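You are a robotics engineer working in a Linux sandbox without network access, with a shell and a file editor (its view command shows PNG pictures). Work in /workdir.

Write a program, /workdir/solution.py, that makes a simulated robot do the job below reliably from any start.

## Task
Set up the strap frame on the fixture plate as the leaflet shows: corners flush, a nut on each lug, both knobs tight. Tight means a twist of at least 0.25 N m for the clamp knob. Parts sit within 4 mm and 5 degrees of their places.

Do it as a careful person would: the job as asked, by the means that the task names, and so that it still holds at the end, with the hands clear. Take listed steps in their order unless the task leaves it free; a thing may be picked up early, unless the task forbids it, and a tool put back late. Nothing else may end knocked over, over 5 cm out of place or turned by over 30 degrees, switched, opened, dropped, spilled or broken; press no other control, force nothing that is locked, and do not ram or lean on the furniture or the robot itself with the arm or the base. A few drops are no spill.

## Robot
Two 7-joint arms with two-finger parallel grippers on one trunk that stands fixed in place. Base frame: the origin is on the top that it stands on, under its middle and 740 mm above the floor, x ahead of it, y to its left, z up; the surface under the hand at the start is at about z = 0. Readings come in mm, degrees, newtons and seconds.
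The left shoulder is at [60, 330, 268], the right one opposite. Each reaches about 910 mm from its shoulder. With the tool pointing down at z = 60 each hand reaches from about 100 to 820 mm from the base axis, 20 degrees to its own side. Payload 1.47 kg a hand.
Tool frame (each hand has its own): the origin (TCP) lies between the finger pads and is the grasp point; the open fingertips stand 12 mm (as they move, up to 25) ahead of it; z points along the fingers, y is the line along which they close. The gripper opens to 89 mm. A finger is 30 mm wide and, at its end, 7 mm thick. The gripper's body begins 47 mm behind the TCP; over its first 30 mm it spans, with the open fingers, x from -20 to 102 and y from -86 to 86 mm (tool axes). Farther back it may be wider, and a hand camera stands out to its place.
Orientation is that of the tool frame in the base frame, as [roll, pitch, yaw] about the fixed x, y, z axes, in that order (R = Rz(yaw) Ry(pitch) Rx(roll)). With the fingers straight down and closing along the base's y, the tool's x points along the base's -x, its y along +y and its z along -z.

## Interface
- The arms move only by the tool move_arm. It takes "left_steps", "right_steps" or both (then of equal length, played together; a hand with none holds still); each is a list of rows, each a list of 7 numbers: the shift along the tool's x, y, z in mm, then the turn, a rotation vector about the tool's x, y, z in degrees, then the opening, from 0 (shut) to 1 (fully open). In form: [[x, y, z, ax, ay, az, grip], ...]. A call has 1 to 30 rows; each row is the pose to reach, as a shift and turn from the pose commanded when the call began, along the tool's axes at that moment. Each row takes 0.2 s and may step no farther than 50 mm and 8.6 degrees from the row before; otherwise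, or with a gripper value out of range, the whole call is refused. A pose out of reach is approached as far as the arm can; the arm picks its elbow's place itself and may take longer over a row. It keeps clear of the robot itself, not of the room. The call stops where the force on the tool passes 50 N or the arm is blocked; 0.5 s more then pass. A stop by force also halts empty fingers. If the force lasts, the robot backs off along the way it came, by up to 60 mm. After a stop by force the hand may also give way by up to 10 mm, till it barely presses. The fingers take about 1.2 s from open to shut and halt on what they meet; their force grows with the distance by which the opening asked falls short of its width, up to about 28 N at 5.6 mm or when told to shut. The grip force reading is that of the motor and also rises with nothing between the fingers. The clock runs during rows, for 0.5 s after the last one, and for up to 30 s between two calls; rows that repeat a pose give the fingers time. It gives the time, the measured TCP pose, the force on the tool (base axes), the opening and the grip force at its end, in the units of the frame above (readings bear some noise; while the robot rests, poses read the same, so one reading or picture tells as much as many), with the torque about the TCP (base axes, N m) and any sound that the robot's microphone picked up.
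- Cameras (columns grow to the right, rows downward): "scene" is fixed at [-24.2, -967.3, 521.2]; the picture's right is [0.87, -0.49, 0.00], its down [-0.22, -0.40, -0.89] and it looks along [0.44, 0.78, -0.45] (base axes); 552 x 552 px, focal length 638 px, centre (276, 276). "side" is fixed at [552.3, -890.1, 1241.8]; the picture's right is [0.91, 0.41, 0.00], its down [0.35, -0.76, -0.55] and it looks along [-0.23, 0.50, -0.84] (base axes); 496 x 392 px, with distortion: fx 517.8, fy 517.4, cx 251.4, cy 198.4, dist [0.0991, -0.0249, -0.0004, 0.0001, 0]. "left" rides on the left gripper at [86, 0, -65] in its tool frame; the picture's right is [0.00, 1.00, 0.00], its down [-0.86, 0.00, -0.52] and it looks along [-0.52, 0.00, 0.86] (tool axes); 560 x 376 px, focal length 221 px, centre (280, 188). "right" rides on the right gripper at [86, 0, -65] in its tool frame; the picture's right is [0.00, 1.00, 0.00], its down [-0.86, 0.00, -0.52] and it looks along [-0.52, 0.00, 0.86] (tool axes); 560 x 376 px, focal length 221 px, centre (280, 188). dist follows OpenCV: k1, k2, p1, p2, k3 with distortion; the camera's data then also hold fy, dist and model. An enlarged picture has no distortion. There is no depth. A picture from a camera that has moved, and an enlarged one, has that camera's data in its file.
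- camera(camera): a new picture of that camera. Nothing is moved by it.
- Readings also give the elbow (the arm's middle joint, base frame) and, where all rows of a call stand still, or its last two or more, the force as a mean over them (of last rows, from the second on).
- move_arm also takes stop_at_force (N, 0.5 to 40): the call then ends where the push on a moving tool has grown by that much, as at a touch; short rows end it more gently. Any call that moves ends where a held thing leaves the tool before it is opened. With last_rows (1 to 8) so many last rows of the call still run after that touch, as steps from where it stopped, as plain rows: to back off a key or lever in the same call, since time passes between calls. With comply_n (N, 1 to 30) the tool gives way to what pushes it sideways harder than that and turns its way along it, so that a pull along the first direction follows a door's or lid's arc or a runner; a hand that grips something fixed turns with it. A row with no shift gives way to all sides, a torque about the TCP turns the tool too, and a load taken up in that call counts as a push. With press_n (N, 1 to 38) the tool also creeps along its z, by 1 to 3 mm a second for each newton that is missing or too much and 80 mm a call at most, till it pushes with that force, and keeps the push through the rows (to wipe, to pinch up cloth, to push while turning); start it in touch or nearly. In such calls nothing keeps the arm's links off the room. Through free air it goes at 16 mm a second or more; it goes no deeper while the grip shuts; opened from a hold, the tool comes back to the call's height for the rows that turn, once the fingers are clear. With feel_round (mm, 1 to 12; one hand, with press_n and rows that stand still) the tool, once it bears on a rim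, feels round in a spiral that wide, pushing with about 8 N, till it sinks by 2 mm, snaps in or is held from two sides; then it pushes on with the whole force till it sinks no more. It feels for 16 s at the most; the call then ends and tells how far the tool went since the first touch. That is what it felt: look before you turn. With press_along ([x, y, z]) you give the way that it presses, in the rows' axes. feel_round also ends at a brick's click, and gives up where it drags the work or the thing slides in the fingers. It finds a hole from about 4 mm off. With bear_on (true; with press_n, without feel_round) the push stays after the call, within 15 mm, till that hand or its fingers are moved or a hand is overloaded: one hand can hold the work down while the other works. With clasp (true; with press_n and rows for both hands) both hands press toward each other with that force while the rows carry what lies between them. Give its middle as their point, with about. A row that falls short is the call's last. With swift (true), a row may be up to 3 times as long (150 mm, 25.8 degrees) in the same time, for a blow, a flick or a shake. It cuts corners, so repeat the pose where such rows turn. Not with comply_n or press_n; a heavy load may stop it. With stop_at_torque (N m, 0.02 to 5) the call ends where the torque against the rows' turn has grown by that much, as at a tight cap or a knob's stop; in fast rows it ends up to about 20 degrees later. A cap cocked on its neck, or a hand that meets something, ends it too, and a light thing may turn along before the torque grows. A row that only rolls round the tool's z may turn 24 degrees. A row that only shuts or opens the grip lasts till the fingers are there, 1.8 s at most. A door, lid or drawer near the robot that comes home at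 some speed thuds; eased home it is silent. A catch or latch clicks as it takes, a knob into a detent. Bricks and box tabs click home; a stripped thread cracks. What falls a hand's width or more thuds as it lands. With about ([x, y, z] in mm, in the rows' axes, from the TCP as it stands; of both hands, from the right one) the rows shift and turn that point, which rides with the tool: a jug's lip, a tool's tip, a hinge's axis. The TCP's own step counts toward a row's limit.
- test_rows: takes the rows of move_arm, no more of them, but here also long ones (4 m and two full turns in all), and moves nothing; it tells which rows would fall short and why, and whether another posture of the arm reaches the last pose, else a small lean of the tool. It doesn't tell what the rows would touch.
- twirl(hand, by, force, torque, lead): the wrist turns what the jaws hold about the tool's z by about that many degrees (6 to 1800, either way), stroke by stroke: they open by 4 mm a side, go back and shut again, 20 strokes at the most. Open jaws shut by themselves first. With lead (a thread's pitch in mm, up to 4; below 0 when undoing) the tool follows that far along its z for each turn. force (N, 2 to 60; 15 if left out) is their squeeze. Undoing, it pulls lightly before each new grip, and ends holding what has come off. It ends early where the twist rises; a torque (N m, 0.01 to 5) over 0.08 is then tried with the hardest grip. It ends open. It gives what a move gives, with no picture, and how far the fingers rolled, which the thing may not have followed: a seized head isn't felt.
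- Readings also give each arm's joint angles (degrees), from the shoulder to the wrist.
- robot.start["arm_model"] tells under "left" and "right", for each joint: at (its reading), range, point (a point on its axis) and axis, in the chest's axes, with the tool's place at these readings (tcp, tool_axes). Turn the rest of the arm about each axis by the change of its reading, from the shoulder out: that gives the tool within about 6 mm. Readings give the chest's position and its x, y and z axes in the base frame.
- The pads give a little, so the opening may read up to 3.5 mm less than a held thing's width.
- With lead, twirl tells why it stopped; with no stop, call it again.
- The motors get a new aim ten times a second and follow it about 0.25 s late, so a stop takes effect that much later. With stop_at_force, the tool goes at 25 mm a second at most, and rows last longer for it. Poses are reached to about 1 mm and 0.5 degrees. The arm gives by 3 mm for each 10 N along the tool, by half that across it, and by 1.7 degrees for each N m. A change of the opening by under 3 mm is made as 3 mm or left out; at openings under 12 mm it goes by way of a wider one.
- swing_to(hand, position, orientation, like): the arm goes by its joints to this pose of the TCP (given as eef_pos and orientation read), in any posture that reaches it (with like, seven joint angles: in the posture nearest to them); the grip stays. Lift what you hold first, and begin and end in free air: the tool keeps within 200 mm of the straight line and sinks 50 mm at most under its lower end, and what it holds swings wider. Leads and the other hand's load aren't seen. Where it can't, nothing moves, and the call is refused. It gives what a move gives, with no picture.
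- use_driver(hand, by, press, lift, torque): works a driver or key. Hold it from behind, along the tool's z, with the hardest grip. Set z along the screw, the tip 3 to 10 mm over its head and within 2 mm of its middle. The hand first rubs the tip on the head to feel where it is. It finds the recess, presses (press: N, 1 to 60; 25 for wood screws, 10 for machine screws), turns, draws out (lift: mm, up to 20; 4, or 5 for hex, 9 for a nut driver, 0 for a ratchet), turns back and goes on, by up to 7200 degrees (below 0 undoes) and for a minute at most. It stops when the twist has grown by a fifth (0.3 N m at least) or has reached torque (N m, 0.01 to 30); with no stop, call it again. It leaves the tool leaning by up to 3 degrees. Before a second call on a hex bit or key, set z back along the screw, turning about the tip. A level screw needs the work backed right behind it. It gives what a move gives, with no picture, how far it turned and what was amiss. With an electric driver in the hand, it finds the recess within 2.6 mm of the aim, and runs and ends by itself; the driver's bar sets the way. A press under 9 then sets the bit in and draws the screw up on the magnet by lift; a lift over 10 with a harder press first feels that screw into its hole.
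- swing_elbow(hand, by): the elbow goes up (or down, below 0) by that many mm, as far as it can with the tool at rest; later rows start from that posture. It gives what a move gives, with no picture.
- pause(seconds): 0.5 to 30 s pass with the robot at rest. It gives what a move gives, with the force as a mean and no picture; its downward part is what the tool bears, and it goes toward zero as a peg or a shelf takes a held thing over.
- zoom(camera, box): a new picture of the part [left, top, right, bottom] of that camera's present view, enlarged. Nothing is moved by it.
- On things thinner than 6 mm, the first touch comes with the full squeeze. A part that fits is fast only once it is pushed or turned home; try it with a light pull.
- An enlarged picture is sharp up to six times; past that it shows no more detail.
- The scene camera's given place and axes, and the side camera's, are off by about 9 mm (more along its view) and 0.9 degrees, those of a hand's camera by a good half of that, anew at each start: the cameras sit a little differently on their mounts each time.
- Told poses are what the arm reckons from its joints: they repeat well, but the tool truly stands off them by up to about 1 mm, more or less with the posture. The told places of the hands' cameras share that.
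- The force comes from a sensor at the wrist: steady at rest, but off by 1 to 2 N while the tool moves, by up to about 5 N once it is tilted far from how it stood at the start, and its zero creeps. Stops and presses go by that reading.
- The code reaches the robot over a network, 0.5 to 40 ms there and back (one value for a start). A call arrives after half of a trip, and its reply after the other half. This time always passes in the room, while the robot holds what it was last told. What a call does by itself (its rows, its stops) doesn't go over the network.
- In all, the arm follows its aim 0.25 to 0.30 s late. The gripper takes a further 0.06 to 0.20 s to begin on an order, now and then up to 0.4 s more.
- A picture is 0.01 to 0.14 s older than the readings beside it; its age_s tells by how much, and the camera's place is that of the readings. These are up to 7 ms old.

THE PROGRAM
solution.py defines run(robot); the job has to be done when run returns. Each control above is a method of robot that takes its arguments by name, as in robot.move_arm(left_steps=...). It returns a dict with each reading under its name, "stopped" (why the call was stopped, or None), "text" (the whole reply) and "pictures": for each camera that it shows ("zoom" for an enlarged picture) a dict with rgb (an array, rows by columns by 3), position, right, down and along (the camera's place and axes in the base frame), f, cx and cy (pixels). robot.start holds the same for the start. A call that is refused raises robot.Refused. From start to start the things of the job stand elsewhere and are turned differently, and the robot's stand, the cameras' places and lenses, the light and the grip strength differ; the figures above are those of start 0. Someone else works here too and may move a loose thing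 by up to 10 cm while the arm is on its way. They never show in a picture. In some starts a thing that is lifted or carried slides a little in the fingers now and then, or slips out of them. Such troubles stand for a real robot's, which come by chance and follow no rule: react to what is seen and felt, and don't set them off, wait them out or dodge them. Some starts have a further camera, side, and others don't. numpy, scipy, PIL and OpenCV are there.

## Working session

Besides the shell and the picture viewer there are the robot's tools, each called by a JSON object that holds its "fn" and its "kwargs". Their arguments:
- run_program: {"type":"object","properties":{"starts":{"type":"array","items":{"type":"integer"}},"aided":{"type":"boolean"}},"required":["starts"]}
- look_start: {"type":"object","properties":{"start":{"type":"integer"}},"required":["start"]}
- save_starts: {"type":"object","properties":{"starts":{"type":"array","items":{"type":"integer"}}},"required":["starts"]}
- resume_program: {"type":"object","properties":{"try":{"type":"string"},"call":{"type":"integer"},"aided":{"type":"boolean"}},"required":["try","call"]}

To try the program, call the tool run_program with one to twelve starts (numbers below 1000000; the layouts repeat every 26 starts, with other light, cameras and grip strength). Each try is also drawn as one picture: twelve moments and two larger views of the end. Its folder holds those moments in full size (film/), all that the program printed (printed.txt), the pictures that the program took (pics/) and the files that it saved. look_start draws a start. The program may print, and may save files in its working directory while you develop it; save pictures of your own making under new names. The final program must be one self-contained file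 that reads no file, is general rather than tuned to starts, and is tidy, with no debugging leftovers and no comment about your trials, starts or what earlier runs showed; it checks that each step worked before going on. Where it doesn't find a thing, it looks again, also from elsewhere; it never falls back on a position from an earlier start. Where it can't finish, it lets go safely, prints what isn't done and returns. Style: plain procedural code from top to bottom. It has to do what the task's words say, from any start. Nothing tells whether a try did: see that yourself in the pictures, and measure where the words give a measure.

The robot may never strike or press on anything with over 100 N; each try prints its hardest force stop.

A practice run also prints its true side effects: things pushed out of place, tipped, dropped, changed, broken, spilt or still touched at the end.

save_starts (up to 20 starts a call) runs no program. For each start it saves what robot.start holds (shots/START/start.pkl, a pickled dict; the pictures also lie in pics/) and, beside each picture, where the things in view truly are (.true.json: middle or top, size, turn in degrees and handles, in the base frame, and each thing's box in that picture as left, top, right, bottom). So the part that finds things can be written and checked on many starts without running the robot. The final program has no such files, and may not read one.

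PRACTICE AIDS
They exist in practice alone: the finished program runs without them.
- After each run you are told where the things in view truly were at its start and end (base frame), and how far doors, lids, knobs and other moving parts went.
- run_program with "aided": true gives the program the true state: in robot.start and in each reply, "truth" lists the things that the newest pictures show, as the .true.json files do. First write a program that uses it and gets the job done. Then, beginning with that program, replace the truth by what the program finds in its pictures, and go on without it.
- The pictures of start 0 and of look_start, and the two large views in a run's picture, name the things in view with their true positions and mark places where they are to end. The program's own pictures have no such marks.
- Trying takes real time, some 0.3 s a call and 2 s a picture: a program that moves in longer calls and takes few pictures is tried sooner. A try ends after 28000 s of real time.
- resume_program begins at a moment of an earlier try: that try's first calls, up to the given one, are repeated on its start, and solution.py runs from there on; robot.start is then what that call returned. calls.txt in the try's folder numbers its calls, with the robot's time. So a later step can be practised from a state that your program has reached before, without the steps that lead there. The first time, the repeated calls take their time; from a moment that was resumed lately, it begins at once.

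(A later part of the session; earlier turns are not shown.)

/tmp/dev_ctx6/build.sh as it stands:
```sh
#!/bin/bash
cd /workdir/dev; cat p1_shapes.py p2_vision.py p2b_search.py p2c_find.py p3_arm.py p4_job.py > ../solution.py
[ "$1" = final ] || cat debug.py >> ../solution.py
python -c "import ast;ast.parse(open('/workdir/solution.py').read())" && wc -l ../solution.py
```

{"fn": "run_program", "kwargs": {"starts": [13,14,15,16,17,18,19,20,21,22]}}

```text
start 13: the program ran to its end; ended at 1452 s after 894 calls; force stops 0; side effects: none; picture: runs/030_start13/film.png
truly, at the start (base frame, mm): stop pin middle [351.0, -217.0, 21.0], turned 27.0 degrees; stop pin middle [149.0, -154.0, 21.0], turned -72.0 degrees; stop pin middle [596.0, -284.0, 21.0], turned 162.0 degrees; stop pin middle [168.0, -70.0, 21.0], turned -154.0 degrees; locating pin middle [355.0, -520.0, 24.0], turned 73.0 degrees; strap lug middle [411.0, -252.0, 18.0], turned -90.0 degrees; weld nut middle [259.0, -202.0, 5.0], turned 163.0 degrees; long frame tube middle [221.0, 328.0, 13.0], turned -69.0 degrees; short frame tube middle [398.0, 369.0, 13.0], turned -142.0 degrees; clamp bar middle [488.0, -16.0, 5.0], turned 158.0 degrees; thick washer middle [411.0, -372.0, 18.0], turned -90.0 degrees; locating pin middle [664.0, -308.0, 24.0], turned -131.0 degrees; strap lug middle [411.0, -314.0, 18.0], turned -90.0 degrees; weld nut middle [473.0, -125.0, 5.0], turned -34.0 degrees; long frame tube middle [247.0, 170.0, 13.0], turned -175.0 degrees; short frame tube middle [476.0, 368.0, 13.0], turned -172.0 degrees
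truly, at the end (base frame, mm): stop pin middle [256.0, -95.0, 27.0], turned 32.0 degrees; stop pin middle [406.0, 55.0, 27.0], turned -42.0 degrees; stop pin middle [256.0, 55.0, 27.0], turned -89.0 degrees; stop pin middle [406.0, -95.0, 27.0], turned -122.0 degrees; locating pin middle [306.0, -145.0, 28.0], turned 140.0 degrees; strap lug middle [356.0, 105.0, 21.0], turned -90.0 degrees; weld nut middle [306.0, -145.0, 29.0], turned 150.0 degrees; long frame tube middle [281.0, -21.0, 31.0], turned 90.0 degrees; short frame tube middle [331.0, 70.0, 31.0], turned -90.0 degrees; clamp bar middle [332.0, 29.0, 48.0], turned -90.0 degrees; thick washer middle [331.0, 30.0, 55.0], turned 60.0 degrees; locating pin middle [356.0, 105.0, 28.0], turned -65.0 degrees; strap lug middle [305.0, -145.0, 21.0], turned -90.0 degrees; weld nut middle [356.0, 105.0, 29.0], turned -30.0 degrees; long frame tube middle [381.0, -20.0, 31.0], turned -90.0 degrees; short frame tube middle [331.0, -112.0, 31.0], turned -90.0 degrees
Trying again: the left arm has no way to its rest.
The frame is set up and both knobs are tight.

start 14: the program ran to its end; ended at 2179 s after 1575 calls; force stops 0; side effects: none; picture: runs/030_start14/film.png
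truly, at the start (base frame, mm): stop pin middle [115.0, -228.0, 21.0], turned 29.0 degrees; stop pin middle [248.0, -580.0, 21.0], turned -154.0 degrees; stop pin middle [133.0, -539.0, 21.0], turned -47.0 degrees; stop pin middle [385.0, -583.0, 21.0], turned -85.0 degrees; locating pin middle [441.0, -352.0, 24.0], turned 48.0 degrees; strap lug middle [361.0, -300.0, 18.0], turned -93.0 degrees; weld nut middle [482.0, -89.0, 5.0], turned 143.0 degrees; long frame tube middle [157.0, 179.0, 13.0], turned -16.0 degrees; short frame tube middle [409.0, 366.0, 13.0], turned -7.0 degrees; clamp bar middle [362.0, 147.0, 5.0], turned 51.0 degrees; thick washer middle [361.0, -422.0, 18.0], turned -90.0 degrees; locating pin middle [439.0, -81.0, 24.0], turned -147.0 degrees; strap lug middle [361.0, -364.0, 18.0], turned -90.0 degrees; weld nut middle [310.0, -518.0, 5.0], turned 145.0 degrees; long frame tube middle [307.0, 400.0, 13.0], turned 90.0 degrees; short frame tube middle [204.0, 379.0, 13.0], turned -47.0 degrees
truly, at the end (base frame, mm): stop pin middle [206.0, -145.0, 27.0], turned 34.0 degrees; stop pin middle [206.0, 5.0, 27.0], turned -124.0 degrees; stop pin middle [356.0, 5.0, 27.0], turned 71.0 degrees; stop pin middle [356.0, -145.0, 27.0], turned -12.0 degrees; locating pin middle [256.0, -195.0, 28.0], turned 80.0 degrees; strap lug middle [307.0, 55.0, 21.0], turned -90.0 degrees; weld nut middle [256.0, -196.0, 29.0], turned -90.0 degrees; long frame tube middle [331.0, -70.0, 31.0], turned -90.0 degrees; short frame tube middle [280.0, 21.0, 31.0], turned -90.0 degrees; clamp bar middle [281.0, -20.0, 48.0], turned 90.0 degrees; thick washer middle [281.0, -120.0, 55.0], turned 31.0 degrees; locating pin middle [306.0, 55.0, 28.0],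 turned -146.0 degrees; strap lug middle [257.0, -195.0, 21.0], turned 90.0 degrees; weld nut middle [307.0, 55.0, 29.0], turned -90.0 degrees; long frame tube middle [230.0, -69.0, 31.0], turned -90.0 degrees; short frame tube middle [281.0, -161.0, 31.0], turned -90.0 degrees
Trying again: the stop pin has slipped out of the fingers.
Trying again: the stop pin has slipped out of the fingers.
Trying again: the right arm does not reach there.
Trying again: the left arm does not reach there.
Trying again: the short tube has slipped out of the fingers.
Trying again: the short tube has slipped out of the fingers.
The frame is set up and both knobs are tight.

start 15: the program ran to its end; ended at 1402 s after 866 calls; force stops 1, the hardest at 50 N; side effects: none; picture: runs/030_start15/film.png
truly, at the start (base frame, mm): stop pin middle [349.0, -451.0, 21.0], turned -172.0 degrees; stop pin middle [247.0, -479.0, 21.0], turned 102.0 degrees; stop pin middle [349.0, -517.0, 21.0], turned 157.0 degrees; stop pin middle [515.0, 24.0, 21.0], turned 59.0 degrees; locating pin middle [545.0, -286.0, 24.0], turned 130.0 degrees; strap lug middle [411.0, -252.0, 18.0], turned -90.0 degrees; weld nut middle [360.0, -389.0, 5.0], turned 27.0 degrees; long frame tube middle [86.0, 149.0, 13.0], turned 5.0 degrees; short frame tube middle [194.0, 233.0, 13.0], turned 145.0 degrees; clamp bar middle [483.0, 279.0, 5.0], turned 128.0 degrees; thick washer middle [411.0, -372.0, 18.0], turned -90.0 degrees; locating pin middle [203.0, -187.0, 24.0], turned 40.0 degrees; strap lug middle [411.0, -312.0, 18.0], turned -89.0 degrees; weld nut middle [479.0, -300.0, 5.0], turned -52.0 degrees; long frame tube middle [355.0, 257.0, 13.0], turned -64.0 degrees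; short frame tube middle [496.0, 386.0, 13.0], turned -178.0 degrees
truly, at the end (base frame, mm): stop pin middle [256.0, 55.0, 27.0], turned -93.0 degrees; stop pin middle [406.0, -95.0, 27.0], turned 176.0 degrees; stop pin middle [406.0, 55.0, 27.0], turned -121.0 degrees; stop pin middle [256.0, -95.0, 27.0], turned 55.0 degrees; locating pin middle [306.0, -145.0, 28.0], turned 157.0 degrees; strap lug middle [306.0, -145.0, 21.0], turned -90.0 degrees; weld nut middle [356.0, 105.0, 29.0], turned 90.0 degrees; long frame tube middle [381.0, -19.0, 31.0], turned 90.0 degrees; short frame tube middle [331.0, 72.0, 31.0], turned 90.0 degrees; clamp bar middle [332.0, -70.0, 48.0], turned 90.0 degrees; thick washer middle [331.0, 30.0, 55.0], turned 60.0 degrees; locating pin middle [356.0, 105.0, 28.0], turned 83.0 degrees; strap lug middle [356.0, 105.0, 21.0], turned -90.0 degrees; weld nut middle [306.0, -145.0, 29.0], turned 30.0 degrees; long frame tube middle [281.0, -20.0, 31.0], turned -90.0 degrees; short frame tube middle [331.0, -112.0, 31.0], turned 90.0 degrees
The frame is set up and both knobs are tight.

start 16: the program ran to its end; ended at 1513 s after 909 calls; force stops 0; side effects: none; picture: runs/030_start16/film.png
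truly, at the start (base frame, mm): stop pin middle [524.0, 21.0, 21.0], turned -78.0 degrees; stop pin middle [335.0, -346.0, 21.0], turned 115.0 degrees; stop pin middle [87.0, 14.0, 21.0], turned 80.0 degrees; stop pin middle [639.0, -161.0, 21.0], turned -149.0 degrees; locating pin middle [451.0, 103.0, 24.0], turned -111.0 degrees; strap lug middle [411.0, -152.0, 18.0], turned -90.0 degrees; weld nut middle [226.0, -109.0, 5.0], turned 168.0 degrees; long frame tube middle [169.0, 463.0, 13.0], turned 1.0 degrees; short frame tube middle [459.0, 503.0, 13.0], turned 67.0 degrees; clamp bar middle [479.0, 275.0, 5.0], turned -95.0 degrees; thick washer middle [411.0, -272.0, 18.0], turned -90.0 degrees; locating pin middle [175.0, 143.0, 24.0], turned -96.0 degrees; strap lug middle [411.0, -214.0, 18.0], turned -90.0 degrees; weld nut middle [509.0, -311.0, 5.0], turned 155.0 degrees; long frame tube middle [339.0, 392.0, 13.0], turned -88.0 degrees; short frame tube middle [174.0, 253.0, 13.0], turned -128.0 degrees
truly, at the end (base frame, mm): stop pin middle [406.0, 155.0, 27.0], turned -64.0 degrees; stop pin middle [256.0, 5.0, 27.0], turned 169.0 degrees; stop pin middle [406.0, 5.0, 27.0], turned 117.0 degrees; stop pin middle [256.0, 155.0, 27.0], turned -56.0 degrees; locating pin middle [356.0, 205.0, 28.0], turned -111.0 degrees; strap lug middle [356.0, 205.0, 21.0], turned -91.0 degrees; weld nut middle [306.0, -45.0, 29.0], turned 150.0 degrees; long frame tube middle [381.0, 79.0, 31.0], turned -90.0 degrees; short frame tube middle [330.0, -11.0, 31.0], turned 90.0 degrees; clamp bar middle [332.0, 29.0, 48.0], turned -90.0 degrees; thick washer middle [331.0, 130.0, 55.0], turned -119.0 degrees; locating pin middle [306.0, -45.0, 28.0], turned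 -135.0 degrees; strap lug middle [306.0, -44.0, 21.0], turned -90.0 degrees; weld nut middle [356.0, 205.0, 29.0], turned 150.0 degrees; long frame tube middle [280.0, 80.0, 31.0], turned 90.0 degrees; short frame tube middle [331.0, 172.0, 31.0], turned 90.0 degrees
The frame is set up and both knobs are tight.

start 17: the program ran to its end; ended at 1573 s after 1040 calls; force stops 0; side effects: none; picture: runs/030_start17/film.png
truly, at the start (base frame, mm): stop pin middle [255.0, -338.0, 21.0], turned -62.0 degrees; stop pin middle [425.0, -90.0, 21.0], turned -108.0 degrees; stop pin middle [426.0, -426.0, 21.0], turned -106.0 degrees; stop pin middle [120.0, -67.0, 21.0], turned -117.0 degrees; locating pin middle [505.0, -348.0, 24.0], turned 80.0 degrees; strap lug middle [411.0, -152.0, 18.0], turned -90.0 degrees; weld nut middle [180.0, 41.0, 5.0], turned -34.0 degrees; long frame tube middle [347.0, 314.0, 13.0], turned 172.0 degrees; short frame tube middle [489.0, 235.0, 13.0], turned 171.0 degrees; clamp bar middle [602.0, 439.0, 5.0], turned -152.0 degrees; thick washer middle [411.0, -272.0, 18.0], turned -90.0 degrees; locating pin middle [259.0, -398.0, 24.0], turned -86.0 degrees; strap lug middle [411.0, -214.0, 18.0], turned -90.0 degrees; weld nut middle [477.0, -95.0, 5.0], turned -100.0 degrees; long frame tube middle [301.0, 473.0, 13.0], turned -95.0 degrees; short frame tube middle [395.0, 525.0, 13.0], turned -166.0 degrees
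truly, at the end (base frame, mm): stop pin middle [256.0, 5.0, 27.0], turned -123.0 degrees; stop pin middle [406.0, 5.0, 27.0], turned -83.0 degrees; stop pin middle [256.0, 155.0, 27.0], turned -16.0 degrees; stop pin middle [406.0, 155.0, 27.0], turned -71.0 degrees; locating pin middle [356.0, 205.0, 28.0], turned 109.0 degrees; strap lug middle [356.0, 205.0, 21.0], turned -90.0 degrees; long frame tube middle [281.0, 80.0, 31.0], turned 90.0 degrees; short frame tube middle [331.0, 170.0, 31.0], turned -90.0 degrees; clamp bar middle [332.0, 129.0, 48.0], turned -90.0 degrees; thick washer middle [331.0, 130.0, 55.0], turned -120.0 degrees; locating pin middle [306.0, -45.0, 28.0], turned -25.0 degrees; strap lug middle [306.0, -45.0, 21.0], turned -90.0 degrees; weld nut middle [306.0, -45.0, 29.0], turned -90.0 degrees; long frame tube middle [381.0, 79.0, 31.0], turned 90.0 degrees; short frame tube middle [332.0, -12.0, 31.0], turned -90.0 degrees; clamp bar middle [332.0, 30.0, 48.0], turned -90.0 degrees
Trying again: the short tube has slipped out of the fingers.
Trying again: the bar has slipped out of the fingers.
The frame is set up and both knobs are tight.

start 18: the program ran to its end; ended at 1707 s after 1158 calls; force stops 0; side effects: none; picture: runs/030_start18/film.png
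truly, at the start (base frame, mm): stop pin middle [203.0, -16.0, 21.0], turned -62.0 degrees; stop pin middle [218.0, -68.0, 21.0], turned -113.0 degrees; stop pin middle [536.0, -306.0, 21.0], turned 22.0 degrees; stop pin middle [175.0, -235.0, 21.0], turned 21.0 degrees; locating pin middle [458.0, -69.0, 24.0], turned -168.0 degrees; strap lug middle [411.0, -252.0, 18.0], turned -90.0 degrees; weld nut middle [521.0, 72.0, 5.0], turned -132.0 degrees; long frame tube middle [88.0, 161.0, 13.0], turned 164.0 degrees; short frame tube middle [386.0, 360.0, 13.0], turned 103.0 degrees; clamp bar middle [508.0, 171.0, 5.0], turned 64.0 degrees; thick washer middle [411.0, -372.0, 18.0], turned -90.0 degrees; locating pin middle [199.0, -112.0, 24.0], turned 42.0 degrees; strap lug middle [411.0, -314.0, 18.0], turned -90.0 degrees; weld nut middle [545.0, -369.0, 5.0], turned -164.0 degrees; long frame tube middle [287.0, 279.0, 13.0], turned 82.0 degrees; short frame tube middle [481.0, 406.0, 13.0], turned 161.0 degrees
truly, at the end (base frame, mm): stop pin middle [406.0, -95.0, 27.0], turned -78.0 degrees; stop pin middle [406.0, 55.0, 27.0], turned -93.0 degrees; stop pin middle [256.0, 55.0, 27.0], turned 84.0 degrees; stop pin middle [256.0, -95.0, 27.0], turned -63.0 degrees; locating pin middle [306.0, -145.0, 28.0], turned -175.0 degrees; strap lug middle [356.0, 105.0, 21.0], turned -90.0 degrees; weld nut middle [306.0, -145.0, 29.0], turned -150.0 degrees; long frame tube middle [281.0, -20.0, 31.0], turned -90.0 degrees; short frame tube middle [331.0, -112.0, 31.0], turned 90.0 degrees; clamp bar middle [331.0, -70.0, 48.0], turned 90.0 degrees; thick washer middle [331.0, -70.0, 55.0], turned 37.0 degrees; locating pin middle [356.0, 105.0, 28.0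], turned 86.0 degrees; strap lug middle [306.0, -144.0, 21.0], turned -90.0 degrees; weld nut middle [356.0, 105.0, 29.0], turned -150.0 degrees; long frame tube middle [381.0, -19.0, 31.0], turned 90.0 degrees; short frame tube middle [332.0, 71.0, 31.0], turned 90.0 degrees
Trying again: the short tube is not where it was.
Trying again: the short tube has slipped out of the fingers.
Trying again: the bar has slipped out of the fingers.
Trying again: the bar has slipped out of the fingers.
The frame is set up and both knobs are tight.

start 19: the program ran to its end; ended at 1487 s after 855 calls; force stops 0; side effects: none; picture: runs/030_start19/film.png
truly, at the start (base frame, mm): stop pin middle [510.0, -336.0, 21.0], turned -38.0 degrees; stop pin middle [118.0, -254.0, 21.0], turned 45.0 degrees; stop pin middle [185.0, -84.0, 21.0], turned 130.0 degrees; stop pin middle [498.0, -57.0, 21.0], turned -130.0 degrees; locating pin middle [476.0, -3.0, 24.0], turned -180.0 degrees; strap lug middle [411.0, -152.0, 18.0], turned -90.0 degrees; weld nut middle [522.0, -140.0, 5.0], turned 10.0 degrees; long frame tube middle [150.0, 139.0, 13.0], turned -105.0 degrees; short frame tube middle [503.0, 139.0, 13.0], turned 60.0 degrees; clamp bar middle [286.0, 379.0, 5.0], turned -7.0 degrees; thick washer middle [411.0, -272.0, 18.0], turned -90.0 degrees; locating pin middle [469.0, -109.0, 24.0], turned 155.0 degrees; strap lug middle [411.0, -214.0, 18.0], turned -90.0 degrees; weld nut middle [520.0, -214.0, 5.0], turned 2.0 degrees; long frame tube middle [189.0, 436.0, 13.0], turned 82.0 degrees; short frame tube middle [385.0, 569.0, 13.0], turned 54.0 degrees
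truly, at the end (base frame, mm): stop pin middle [256.0, 155.0, 27.0], turned 6.0 degrees; stop pin middle [406.0, 5.0, 27.0], turned -24.0 degrees; stop pin middle [406.0, 155.0, 27.0], turned 178.0 degrees; stop pin middle [256.0, 5.0, 27.0], turned -152.0 degrees; locating pin middle [356.0, 205.0, 28.0], turned -177.0 degrees; strap lug middle [356.0, 205.0, 21.0], turned -90.0 degrees; weld nut middle [306.0, -45.0, 29.0], turned 90.0 degrees; long frame tube middle [381.0, 80.0, 31.0], turned -90.0 degrees; short frame tube middle [331.0, 170.0, 31.0], turned 90.0 degrees; clamp bar middle [332.0, 130.0, 48.0], turned -90.0 degrees; thick washer middle [331.0, 130.0, 55.0], turned -120.0 degrees; locating pin middle [306.0, -45.0, 28.0], turned 146.0 degrees; strap lug middle [306.0, -45.0, 21.0], turned -91.0 degrees; weld nut middle [356.0, 204.0, 29.0], turned 30.0 degrees; long frame tube middle [281.0, 82.0, 31.0], turned -90.0 degrees; short frame tube middle [331.0, -10.0, 31.0], turned 90.0 degrees
The frame is set up and both knobs are tight.

start 20: the program ran to its end; ended at 1508 s after 930 calls; force stops 0; side effects: none; picture: runs/030_start20/film.png
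truly, at the start (base frame, mm): stop pin middle [522.0, -422.0, 21.0], turned -26.0 degrees; stop pin middle [190.0, -114.0, 21.0], turned 126.0 degrees; stop pin middle [482.0, -246.0, 21.0], turned 145.0 degrees; stop pin middle [484.0, -334.0, 21.0], turned 134.0 degrees; locating pin middle [393.0, -518.0, 24.0], turned -111.0 degrees; strap lug middle [411.0, -248.0, 18.0], turned -88.0 degrees; weld nut middle [547.0, 10.0, 5.0], turned 35.0 degrees; long frame tube middle [120.0, 126.0, 13.0], turned 105.0 degrees; short frame tube middle [523.0, 401.0, 13.0], turned 164.0 degrees; clamp bar middle [536.0, 256.0, 5.0], turned -64.0 degrees; thick washer middle [411.0, -372.0, 18.0], turned -90.0 degrees; locating pin middle [474.0, -17.0, 24.0], turned 152.0 degrees; strap lug middle [411.0, -314.0, 18.0], turned -90.0 degrees; weld nut middle [239.0, -438.0, 5.0], turned -130.0 degrees; long frame tube middle [192.0, 198.0, 13.0], turned -89.0 degrees; short frame tube middle [239.0, 419.0, 13.0], turned -170.0 degrees
truly, at the end (base frame, mm): stop pin middle [256.0, -95.0, 27.0], turned -16.0 degrees; stop pin middle [406.0, 55.0, 27.0], turned 147.0 degrees; stop pin middle [406.0, -95.0, 27.0], turned 169.0 degrees; stop pin middle [256.0, 55.0, 27.0], turned -166.0 degrees; locating pin middle [306.0, -145.0, 28.0], turned -52.0 degrees; strap lug middle [356.0, 106.0, 21.0], turned -90.0 degrees; weld nut middle [356.0, 105.0, 29.0], turned 90.0 degrees; long frame tube middle [381.0, -20.0, 31.0], turned -90.0 degrees; short frame tube middle [331.0, -111.0, 31.0], turned 90.0 degrees; clamp bar middle [332.0, 29.0, 48.0], turned -90.0 degrees; thick washer middle [331.0, -70.0, 55.0], turned 46.0 degrees; locating pin middle [356.0, 105.0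, 28.0], turned 162.0 degrees; strap lug middle [306.0, -145.0, 21.0], turned -89.0 degrees; weld nut middle [306.0, -146.0, 29.0], turned -30.0 degrees; long frame tube middle [281.0, -20.0, 31.0], turned 90.0 degrees; short frame tube middle [332.0, 71.0, 31.0], turned 90.0 degrees
The frame is set up and both knobs are tight.

start 21: the program ran to its end; ended at 2094 s after 1494 calls; force stops 0; side effects: none; picture: runs/030_start21/film.png
truly, at the start (base frame, mm): stop pin middle [332.0, -451.0, 21.0], turned -33.0 degrees; stop pin middle [525.0, -139.0, 21.0], turned -27.0 degrees; stop pin middle [420.0, -204.0, 12.0], turned 178.0 degrees; stop pin middle [451.0, -539.0, 21.0], turned -116.0 degrees; locating pin middle [520.0, -85.0, 24.0], turned -95.0 degrees; strap lug middle [411.0, -252.0, 18.0], turned -90.0 degrees; weld nut middle [547.0, -337.0, 5.0], turned -48.0 degrees; long frame tube middle [130.0, -11.0, 13.0], turned 53.0 degrees; short frame tube middle [504.0, 336.0, 13.0], turned -53.0 degrees; clamp bar middle [372.0, 246.0, 5.0], turned 99.0 degrees; thick washer middle [411.0, -372.0, 18.0], turned -90.0 degrees; locating pin middle [403.0, -548.0, 24.0], turned 4.0 degrees; strap lug middle [411.0, -314.0, 18.0], turned -90.0 degrees; weld nut middle [132.0, -204.0, 5.0], turned -98.0 degrees; long frame tube middle [228.0, 301.0, 13.0], turned -91.0 degrees; short frame tube middle [402.0, 439.0, 13.0], turned 55.0 degrees
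truly, at the end (base frame, mm): stop pin middle [406.0, 55.0, 27.0], turned 35.0 degrees; stop pin middle [406.0, -95.0, 27.0], turned -26.0 degrees; stop pin middle [256.0, 55.0, 27.0], turned -92.0 degrees; stop pin middle [256.0, -95.0, 27.0], turned -168.0 degrees; locating pin middle [356.0, 105.0, 28.0], turned -79.0 degrees; strap lug middle [356.0, 105.0, 21.0], turned -90.0 degrees; weld nut middle [356.0, 105.0, 29.0], turned 30.0 degrees; long frame tube middle [281.0, -20.0, 31.0], turned 90.0 degrees; short frame tube middle [331.0, -112.0, 31.0], turned -90.0 degrees; clamp bar middle [331.0, -70.0, 48.0], turned 90.0 degrees; thick washer middle [331.0, 30.0, 55.0], turned 61.0 degrees; locating pin middle [306.0, -145.0, 28.0], turned 63.0 degrees; strap lug middle [306.0, -146.0, 21.0], turned 90.0 degrees; weld nut middle [306.0, -146.0, 29.0], turned -90.0 degrees; long frame tube middle [381.0, -20.0, 31.0], turned -90.0 degrees; short frame tube middle [331.0, 71.0, 31.0], turned 90.0 degrees
Trying again: the stop pin has slipped out of the fingers.
Trying again: the stop pin has slipped out of the fingers.
Trying again: the stop pin has slipped out of the fingers.
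Trying again: the lug has slipped out of the fingers.
Trying again: the lug has slipped out of the fingers.
Trying again: the nut has slipped out of the fingers.
The frame is set up and both knobs are tight.

start 22: the program ran to its end; ended at 3238 s after 2646 calls; force stops 0; side effects: none; picture: runs/030_start22/film.png
truly, at the start (base frame, mm): stop pin middle [143.0, -116.0, 21.0], turned 110.0 degrees; stop pin middle [358.0, -529.0, 21.0], turned 153.0 degrees; stop pin middle [490.0, -196.0, 21.0], turned -171.0 degrees; stop pin middle [143.0, -234.0, 21.0], turned 83.0 degrees; locating pin middle [197.0, -284.0, 24.0], turned 10.0 degrees; strap lug middle [411.0, -252.0, 18.0], turned -90.0 degrees; weld nut middle [157.0, -324.0, 5.0], turned -148.0 degrees; long frame tube middle [142.0, 168.0, 13.0], turned -2.0 degrees; short frame tube middle [313.0, 314.0, 13.0], turned 173.0 degrees; clamp bar middle [551.0, 337.0, 5.0], turned -15.0 degrees; thick washer middle [411.0, -372.0, 18.0], turned -90.0 degrees; locating pin middle [189.0, -9.0, 24.0], turned 57.0 degrees; strap lug middle [411.0, -314.0, 18.0], turned -90.0 degrees; weld nut middle [192.0, -57.0, 5.0], turned -178.0 degrees; long frame tube middle [316.0, 503.0, 13.0], turned 167.0 degrees; short frame tube middle [455.0, 168.0, 13.0], turned 80.0 degrees
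truly, at the end (base frame, mm): stop pin middle [406.0, 55.0, 27.0], turned 146.0 degrees; stop pin middle [256.0, 55.0, 27.0], turned -108.0 degrees; stop pin middle [256.0, -95.0, 27.0], turned 176.0 degrees; stop pin middle [406.0, -95.0, 27.0], turned 7.0 degrees; locating pin middle [356.0, 105.0, 28.0], turned -34.0 degrees; strap lug middle [306.0, -144.0, 21.0], turned -90.0 degrees; weld nut middle [157.0, -324.0, 5.0], turned -148.0 degrees; long frame tube middle [382.0, -20.0, 31.0], turned 90.0 degrees; short frame tube middle [331.0, -111.0, 31.0], turned 90.0 degrees; clamp bar middle [551.0, 337.0, 5.0], turned -15.0 degrees; thick washer middle [411.0, -372.0, 18.0], turned -90.0 degrees; locating pin middle [306.0, -145.0, 28.0], turned 56.0 degrees; strap lug middle [356.0, 106.0, 21.0], turned -90.0 degrees; weld nut middle [355.0, 105.0, 29.0], turned -150.0 degrees; long frame tube middle [281.0, -19.0, 31.0], turned 90.0 degrees; short frame tube middle [331.0, 70.0, 31.0], turned 90.0 degrees
Trying again: there is no way to grip the nut.
Trying again: no camera can be brought to look at the work.
Trying again: there is no way to grip the nut.
Trying again: no camera can be brought to look at the work.
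Trying again: the nut is not where it was.
Trying again: the nut is not where it was.
Trying again: the nut is not where it was.
Trying again: the nut is not where it was.
Trying again: the nut is not where it was.
Trying again: the hand met something on its way down to the nut.
Trying again: the hand met something on its way down to the nut.
Trying again: the nut is not where it was.
Trying again: the nut is not where it was.
Trying again: the nut is not where it was.
Trying again: the hand met something on its way down to the nut.
Trying again: the hand met something on its way down to the nut.
Trying again: the hand met something on its way down to the nut.
Trying again: the nut is not where it was.
Trying again: the nut is not where it was.
Trying again: the nut is not where it was.
Trying again: the nut is not where it was.
Trying again: the nut is not where it was.
Trying again: the hand met something on its way down to the nut.
Trying again: the nut is not where it was.
Trying again: the hand met something on its way down to the nut.
Trying again: the hand met something on its way down to the nut.
Trying again: the nut is not where it was.
Trying again: the hand met something on its way down to the nut.
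Trying again: the hand met something on its way down to the nut.
Trying again: the nut is not where it was.
Stopped: the nut is not where it was.
Not in place: nut, bar, bar, washer, washer, knob, knob.
```

View /workdir/runs/030_start22/film.png

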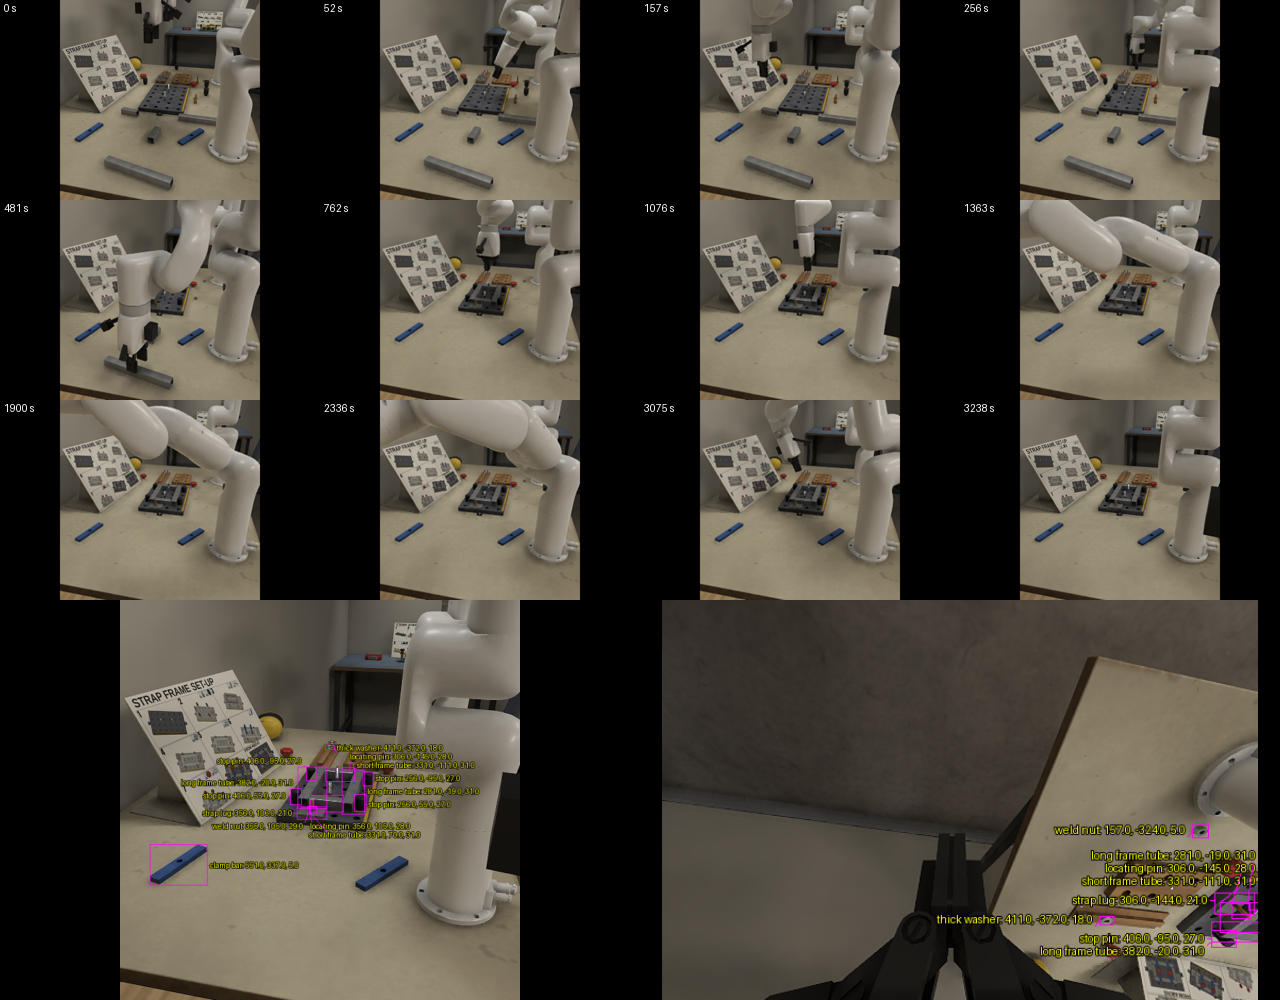

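```bash
cd /workdir; head -c 1500 runs/030_start15/calls.txt; echo; grep -n -i -E "stop|force" runs/030_start15/calls.txt | grep -v stop_at | head; cat runs/030_start15/printed.txt; ls runs/030_start15
```

```text
1 1.3 s move_arm
2 2.4 s move_arm
3 3.1 s move_arm
4 6.2 s swing_to
5 7.2 s pause
6 8.7 s swing_to
7 9.7 s pause
8 9.7 s zoom
9 12.0 s move_arm
10 13.7 s swing_to
11 14.7 s pause
12 14.7 s zoom
13 14.8 s zoom
14 14.8 s zoom
15 14.8 s zoom
16 14.8 s zoom
17 21.9 s swing_to
18 22.9 s pause
19 23.0 s zoom
20 23.0 s zoom
21 23.0 s zoom
22 23.1 s zoom
23 23.1 s zoom
24 27.5 s swing_to
25 28.5 s pause
26 28.6 s zoom
27 28.6 s zoom
28 28.6 s zoom
29 28.6 s zoom
30 28.7 s zoom
31 30.9 s swing_to
32 32.0 s pause
33 32.0 s zoom
34 32.0 s zoom
35 32.0 s zoom
36 32.1 s zoom
37 32.1 s zoom
38 33.8 s move_arm
39 38.4 s swing_to
40 39.4 s pause
41 39.4 s zoom
42 42.3 s swing_to
43 43.3 s pause
44 43.3 s zoom
45 46.6 s swing_to
46 47.6 s pause
47 47.6 s zoom
48 49.5 s swing_to
49 50.5 s pause
50 50.6 s zoom
51 51.8 s move_arm
52 54.3 s swing_to
53 55.3 s pause
54 58.1 s swing_to
55 59.2 s pause
56 61.5 s swing_to
57 62.6 s pause
58 64.1 s move_arm
59 67.3 s swing_to
60 68.3 s pause
61 71.4 s swing_to
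62 72.5 s pause
63 72.5 s zoom
64 72.5 s zoom
65 72.5 s zoom
66 72.6 s zoom
67 72.6 s zoom
68 79.7 s swing_to
69 80.7 s pause
70 80.7 s zoom
71 80.8 s zoom
72 80.8 s zoom
73 80.8 s zoom
74 80.8 s zoom
75 85.3 s swing_to
76 86.4 s pause
77 86.4 s zoom
78 86.4 s zoom
79 86.4 s zoom
80 86.5 s zoom
81 86.5 s zoom
82 88.6 s swing_to
83 89.6 s pause
84 89.6 s zoom
85 89.7 s zoom
86 89.7 s zoom
87 89.7 s zoom
88 89.8 s zoom
89 90.5 s move_arm
90 93.6 s swing_to
91 94.6 s pause
92 94.6 s zoom
93 97.5 s 
The frame is set up and both knobs are tight.
calls.txt
film
film.png
pics
printed.txt
solution.py
```

```bash
cd /workdir; dev/build.sh; ls dev/drops.txt dev/resume.txt 2>&1; cat dev/t_lib.py; cat dev/t_grip.py; cat dev/ev.sh dev/ev2.sh dev/span.sh
```

```text
2151 ../solution.py
ls: cannot access 'dev/drops.txt': No such file or directory
ls: cannot access 'dev/resume.txt': No such file or directory
import sys,pickle,time,os,json,glob
exec(''.join(open('/workdir/dev/'+f).read() for f in('p1_shapes.py','p2_vision.py','p2b_search.py','p2c_find.py','p3_arm.py','p4_job.py')))
from PIL import Image
np.set_printoptions(suppress=True,linewidth=170,precision=2)
exec('def crop'+open('/workdir/dev/t_off.py').read().split('def crop')[1])
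def rundir(r): return sorted(glob.glob(f'/workdir/runs/{r}*'))[-1] if not os.path.isdir(f'/workdir/runs/{r}') else f'/workdir/runs/{r}'
def get(r,k):
    f=sorted(glob.glob(rundir(r)+'/d/'+('%03d_*'%k if isinstance(k,int) else '*'+k+'*')))[0]; d=pickle.load(open(f,'rb'))
    if 'job' in d: job.__dict__.update(d['job'])
    if 'things' in d: job.__dict__.update(d)
    for t in getattr(job,'things',[]):
        if 'place' in t: t['step'] = min((k for k in range(len(PLAN)) if PLAN[k][0] == t['kind']), key=lambda k: norm((PLAN[k][1] - t['place'])[:2, 3]))
    if getattr(job,'things',None) and job.things[0]['kind']=='plate' and not any(t['kind']=='wall' for t in job.things): job.things.insert(2,dict(kind='wall',pose=job.things[0]['pose']))
    if 'tint' in d: job.table_tint=d['tint']
    if 'start' in d: job.robot=SimpleNamespace(start=d['start'])
    return d
def P_(T): return '[%.1f %.1f %.1f|y%.1f L%.1f]' % (*T[:3, 3], heading(T[:, 1]) - 90, lean(T))
def show(r):
    return r and '%s cost %.1f w%.0f pick %s -> %s tool %s open %.0f/%.0f hover %.1f grip %s' % (r.hand, r.cost, r.width, Q_(r.pick.pose @ r.grip), P_(r.place.pose), Q_(r.place.pose @ r.grip), r.pick.opening, r.place.opening, r.place.hover, apply(r.grip,(0,0,finger_reach(r.width))).round(1))
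def Q_(T): return '[%.0f %.0f %.0f|y%.0f L%.0f%s]' % (*T[:3, 3], heading(T[:, 1]) - 90, lean(-T), 'u' if T[2,0]>0 else 'd')
def plan_for(thing,step):
    t=time.time(); goals=[(0,T) for T in twins(thing['kind'],plate_pose()@PLAN[step][1])]
    p=plan_move(thing,lambda h,g:goals,thing['kind']=='knob'); how='fit'; t1=time.time()
    if not p: p=plan_set_down(thing); how='ASIDE'
    print(' ',thing['kind'],P_(thing['pose']),how,'%.0f+%.0fs'%(t1-t,time.time()-t1),show(p),flush=True); return p
# how often a part dropped along its carry has no grip
exec(open('/workdir/dev/t_lib.py').read())
rng=np.random.default_rng(int(sys.argv[1]))
def one(th,p,step):
    hand=p.hand; at=p.pick.pose@p.grip
    job.aim={hand:backed(at,50)}; job.reading={hand+'_grip_width':p.width}
    th['in_hand']=inv(p.grip); old=th['pose']; th['pose']=backed(at,50)@th['in_hand']; job.held=th
    T=raised(raised(p.place.pose,LEAD_IN[th['kind']]+p.place.hover)@p.grip,22); path=low_path(hand,T); job.held=None; th['pose']=old
    return path
for r in sys.argv[2:]:
    get(r,'stock'); job.mishaps=[]; job.refused=[]; job.held=None; print(r,flush=True)
    for step,(kind,place) in enumerate(PLAN):
        c=loose(kind)
        if not c: continue
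        th=max(c,key=lambda t:t['sure']); goals=[(0,T) for T in twins(kind,plate_pose()@place)]
        p=plan_move(th,lambda h,g:goals,kind=='knob')
        path=p and one(th,p,step)
        if path is not None:
            xs,ys=(np.arange(l,h,CELL) for l,h in BENCH); H=relief(all_but(th),xs,ys)
            for _ in range(1):
                P=path[rng.integers(len(path))]@th['in_hand']; m=SHAPES[kind]
                ways=[w for w in WAYS[kind] if w.slack>20]; w=ways[rng.integers(len(ways))]
                ax=turn((0,0,rng.uniform(0,360)))@w.pose[:3,:3]
                a,mid=come_to_rest(m,ax[None],(apply(P,m['middle'])[:2]+rng.normal(0,18,2))[None],(xs,ys,H),rng)
                old=th['pose']; th['pose']=righted(kind,pose(mid[0],Rotation.from_matrix(a[0]).as_matrix())@pose(-m['middle']))
                t=time.time(); q=not cover_of(th) and plan_move(th,lambda h,g:goals,kind=='knob'); how='fit'
                if not q: q=plan_set_down(th); how='aside' if q else 'NONE'
                print('  ',step,kind,P_(inv(plate_pose())@th['pose']),how,'%.0fs'%(time.time()-t),flush=True)
                if not q: pickle.dump(dict(job={k:v for k,v in job.__dict__.items() if k!='robot'},start=job.robot.start,th=th,step=step),open(f'/tmp/none_{r}_{step}_{sys.argv[1]}.pkl','wb'))
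                th['pose']=old
        th.update(step=step,pose=p.place.pose if p else plate_pose()@place)
#!/bin/bash
# ev.sh RUN : main events only
grep -E "STEP|ASIDE|DROP|TROUBLE|NO ROUTE|REFUSED|test_rows|misfit|review|find |stock|plan |TEXT|Trace|Error" /workdir/runs/$1/say.txt | cut -c1-${2:-200}
#!/bin/bash
grep -E "ASIDE|DROP |TROUBLE|NO ROUTE|REFUSED|test_rows|find |stock|Trace|Error" /workdir/runs/$1/say.txt | awk '{$2="";print}' | sed 's/\.[0-9]\([] |]\)/\1/g' | grep -v "NEW$" | grep -v "has slipped\|ASIDE" | grep -vE "find [0-9]+ [0-9]v r(5.|6.|7.|8.|10.|145) NEW [a-z ]+ 0\.[0-9]+ [^;]*;$" | cut -c1-${2:-220}
#!/bin/bash
# span.sh RUN FROM TO [width]
awk -v a=$2 -v b=$3 '$1>=a && $1<=b' /workdir/runs/$1/say.txt | grep -v -E " err |swing" | awk '{$2="";$1=$1};1' | sed -E "s/stopped in row [0-9]+ \((left|right) hand\): /STOP /; s/\{'stop_at_force': ([0-9]+)\}/sf\1/; s/the force on the tool changed.*/touch/" | cut -c1-${4:-170}
```

{"fn": "run_program", "kwargs": {"starts": [13,15,22]}}

```text
start 13: the program ran to its end; ended at 1393 s after 851 calls; force stops 0; side effects: none; picture: runs/031_start13/film.png
truly, at the start (base frame, mm): stop pin middle [351.0, -217.0, 21.0], turned 27.0 degrees; stop pin middle [149.0, -154.0, 21.0], turned -72.0 degrees; stop pin middle [596.0, -284.0, 21.0], turned 162.0 degrees; stop pin middle [168.0, -70.0, 21.0], turned -154.0 degrees; locating pin middle [355.0, -520.0, 24.0], turned 73.0 degrees; strap lug middle [411.0, -252.0, 18.0], turned -90.0 degrees; weld nut middle [259.0, -202.0, 5.0], turned 163.0 degrees; long frame tube middle [221.0, 328.0, 13.0], turned -69.0 degrees; short frame tube middle [398.0, 369.0, 13.0], turned -142.0 degrees; clamp bar middle [488.0, -16.0, 5.0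], turned 158.0 degrees; thick washer middle [411.0, -372.0, 18.0], turned -90.0 degrees; locating pin middle [664.0, -308.0, 24.0], turned -131.0 degrees; strap lug middle [411.0, -314.0, 18.0], turned -90.0 degrees; weld nut middle [473.0, -125.0, 5.0], turned -34.0 degrees; long frame tube middle [247.0, 170.0, 13.0], turned -175.0 degrees; short frame tube middle [476.0, 368.0, 13.0], turned -172.0 degrees
truly, at the end (base frame, mm): stop pin middle [256.0, -95.0, 27.0], turned 34.0 degrees; stop pin middle [256.0, 55.0, 27.0], turned -56.0 degrees; stop pin middle [406.0, 55.0, 27.0], turned -155.0 degrees; stop pin middle [406.0, -95.0, 27.0], turned -128.0 degrees; locating pin middle [356.0, 105.0, 28.0], turned 167.0 degrees; strap lug middle [356.0, 105.0, 21.0], turned -90.0 degrees; weld nut middle [306.0, -145.0, 29.0], turned 150.0 degrees; long frame tube middle [281.0, -20.0, 31.0], turned 90.0 degrees; short frame tube middle [332.0, -112.0, 31.0], turned -90.0 degrees; clamp bar middle [332.0, -70.0, 48.0], turned -90.0 degrees; thick washer middle [331.0, 30.0, 55.0], turned 58.0 degrees; locating pin middle [306.0, -145.0, 28.0], turned -102.0 degrees; strap lug middle [306.0, -145.0, 21.0], turned -90.0 degrees; weld nut middle [356.0, 105.0, 29.0], turned 30.0 degrees; long frame tube middle [381.0, -21.0, 31.0], turned -90.0 degrees; short frame tube middle [331.0, 71.0, 31.0], turned -90.0 degrees
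The frame is set up and both knobs are tight.

start 15: the program ran to its end; ended at 1414 s after 864 calls; force stops 0; side effects: none; picture: runs/031_start15/film.png
truly, at the start (base frame, mm): stop pin middle [349.0, -451.0, 21.0], turned -172.0 degrees; stop pin middle [247.0, -479.0, 21.0], turned 102.0 degrees; stop pin middle [349.0, -517.0, 21.0], turned 157.0 degrees; stop pin middle [515.0, 24.0, 21.0], turned 59.0 degrees; locating pin middle [545.0, -286.0, 24.0], turned 130.0 degrees; strap lug middle [411.0, -252.0, 18.0], turned -90.0 degrees; weld nut middle [360.0, -389.0, 5.0], turned 27.0 degrees; long frame tube middle [86.0, 149.0, 13.0], turned 5.0 degrees; short frame tube middle [194.0, 233.0, 13.0], turned 145.0 degrees; clamp bar middle [483.0, 279.0, 5.0], turned 128.0 degrees; thick washer middle [411.0, -372.0, 18.0], turned -90.0 degrees; locating pin middle [203.0, -187.0, 24.0], turned 40.0 degrees; strap lug middle [411.0, -312.0, 18.0], turned -89.0 degrees; weld nut middle [479.0, -300.0, 5.0], turned -52.0 degrees; long frame tube middle [355.0, 257.0, 13.0], turned -64.0 degrees; short frame tube middle [496.0, 386.0, 13.0], turned -178.0 degrees
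truly, at the end (base frame, mm): stop pin middle [406.0, 55.0, 27.0], turned -110.0 degrees; stop pin middle [256.0, 55.0, 27.0], turned -160.0 degrees; stop pin middle [406.0, -95.0, 27.0], turned -137.0 degrees; stop pin middle [256.0, -95.0, 27.0], turned 46.0 degrees; locating pin middle [306.0, -145.0, 28.0], turned 163.0 degrees; strap lug middle [356.0, 105.0, 21.0], turned -90.0 degrees; weld nut middle [356.0, 105.0, 29.0], turned 90.0 degrees; long frame tube middle [381.0, -20.0, 31.0], turned 90.0 degrees; short frame tube middle [331.0, 72.0, 31.0], turned 90.0 degrees; clamp bar middle [332.0, -71.0, 48.0], turned 90.0 degrees; thick washer middle [331.0, 30.0, 55.0], turned 59.0 degrees; locating pin middle [356.0, 105.0, 28.0], turned 89.0 degrees; strap lug middle [306.0, -144.0, 21.0], turned -90.0 degrees; weld nut middle [306.0, -145.0, 29.0], turned 30.0 degrees; long frame tube middle [281.0, -19.0, 31.0], turned -90.0 degrees; short frame tube middle [331.0, -111.0, 31.0], turned 90.0 degrees
The frame is set up and both knobs are tight.

start 22: the program ran to its end; ended at 1616 s after 1405 calls; force stops 0; side effects: none; picture: runs/031_start22/film.png
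truly, at the start (base frame, mm): stop pin middle [143.0, -116.0, 21.0], turned 110.0 degrees; stop pin middle [358.0, -529.0, 21.0], turned 153.0 degrees; stop pin middle [490.0, -196.0, 21.0], turned -171.0 degrees; stop pin middle [143.0, -234.0, 21.0], turned 83.0 degrees; locating pin middle [197.0, -284.0, 24.0], turned 10.0 degrees; strap lug middle [411.0, -252.0, 18.0], turned -90.0 degrees; weld nut middle [157.0, -324.0, 5.0], turned -148.0 degrees; long frame tube middle [142.0, 168.0, 13.0], turned -2.0 degrees; short frame tube middle [313.0, 314.0, 13.0], turned 173.0 degrees; clamp bar middle [551.0, 337.0, 5.0], turned -15.0 degrees; thick washer middle [411.0, -372.0, 18.0], turned -90.0 degrees; locating pin middle [189.0, -9.0, 24.0], turned 57.0 degrees; strap lug middle [411.0, -314.0, 18.0], turned -90.0 degrees; weld nut middle [192.0, -57.0, 5.0], turned -178.0 degrees; long frame tube middle [316.0, 503.0, 13.0], turned 167.0 degrees; short frame tube middle [455.0, 168.0, 13.0], turned 80.0 degrees
truly, at the end (base frame, mm): stop pin middle [406.0, 55.0, 27.0], turned 150.0 degrees; stop pin middle [256.0, 55.0, 27.0], turned -122.0 degrees; stop pin middle [256.0, -95.0, 27.0], turned 170.0 degrees; stop pin middle [406.0, -95.0, 27.0], turned 9.0 degrees; locating pin middle [356.0, 105.0, 28.0], turned -24.0 degrees; strap lug middle [306.0, -144.0, 21.0], turned -90.0 degrees; weld nut middle [157.0, -324.0, 5.0], turned -148.0 degrees; long frame tube middle [381.0, -20.0, 31.0], turned 90.0 degrees; short frame tube middle [331.0, 71.0, 31.0], turned 90.0 degrees; clamp bar middle [551.0, 337.0, 5.0], turned -15.0 degrees; thick washer middle [411.0, -372.0, 18.0], turned -90.0 degrees; locating pin middle [306.0, -145.0, 28.0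], turned 57.0 degrees; strap lug middle [356.0, 106.0, 21.0], turned -91.0 degrees; weld nut middle [356.0, 106.0, 29.0], turned -150.0 degrees; long frame tube middle [280.0, -19.0, 31.0], turned 90.0 degrees; short frame tube middle [332.0, -111.0, 31.0], turned 90.0 degrees
Trying again: there is no way to grip the nut.
Trying again: no camera can be brought to look at the work.
Trying again: there is no way to grip the nut.
Trying again: there is no way to grip the nut.
Trying again: there is no way to grip the nut.
Trying again: no camera can be brought to look at the work.
Trying again: there is no way to grip the nut.
Trying again: there is no way to grip the nut.
Trying again: there is no way to grip the nut.
Trying again: there is no way to grip the nut.
Trying again: no camera can be brought to look at the work.
dev limit
```

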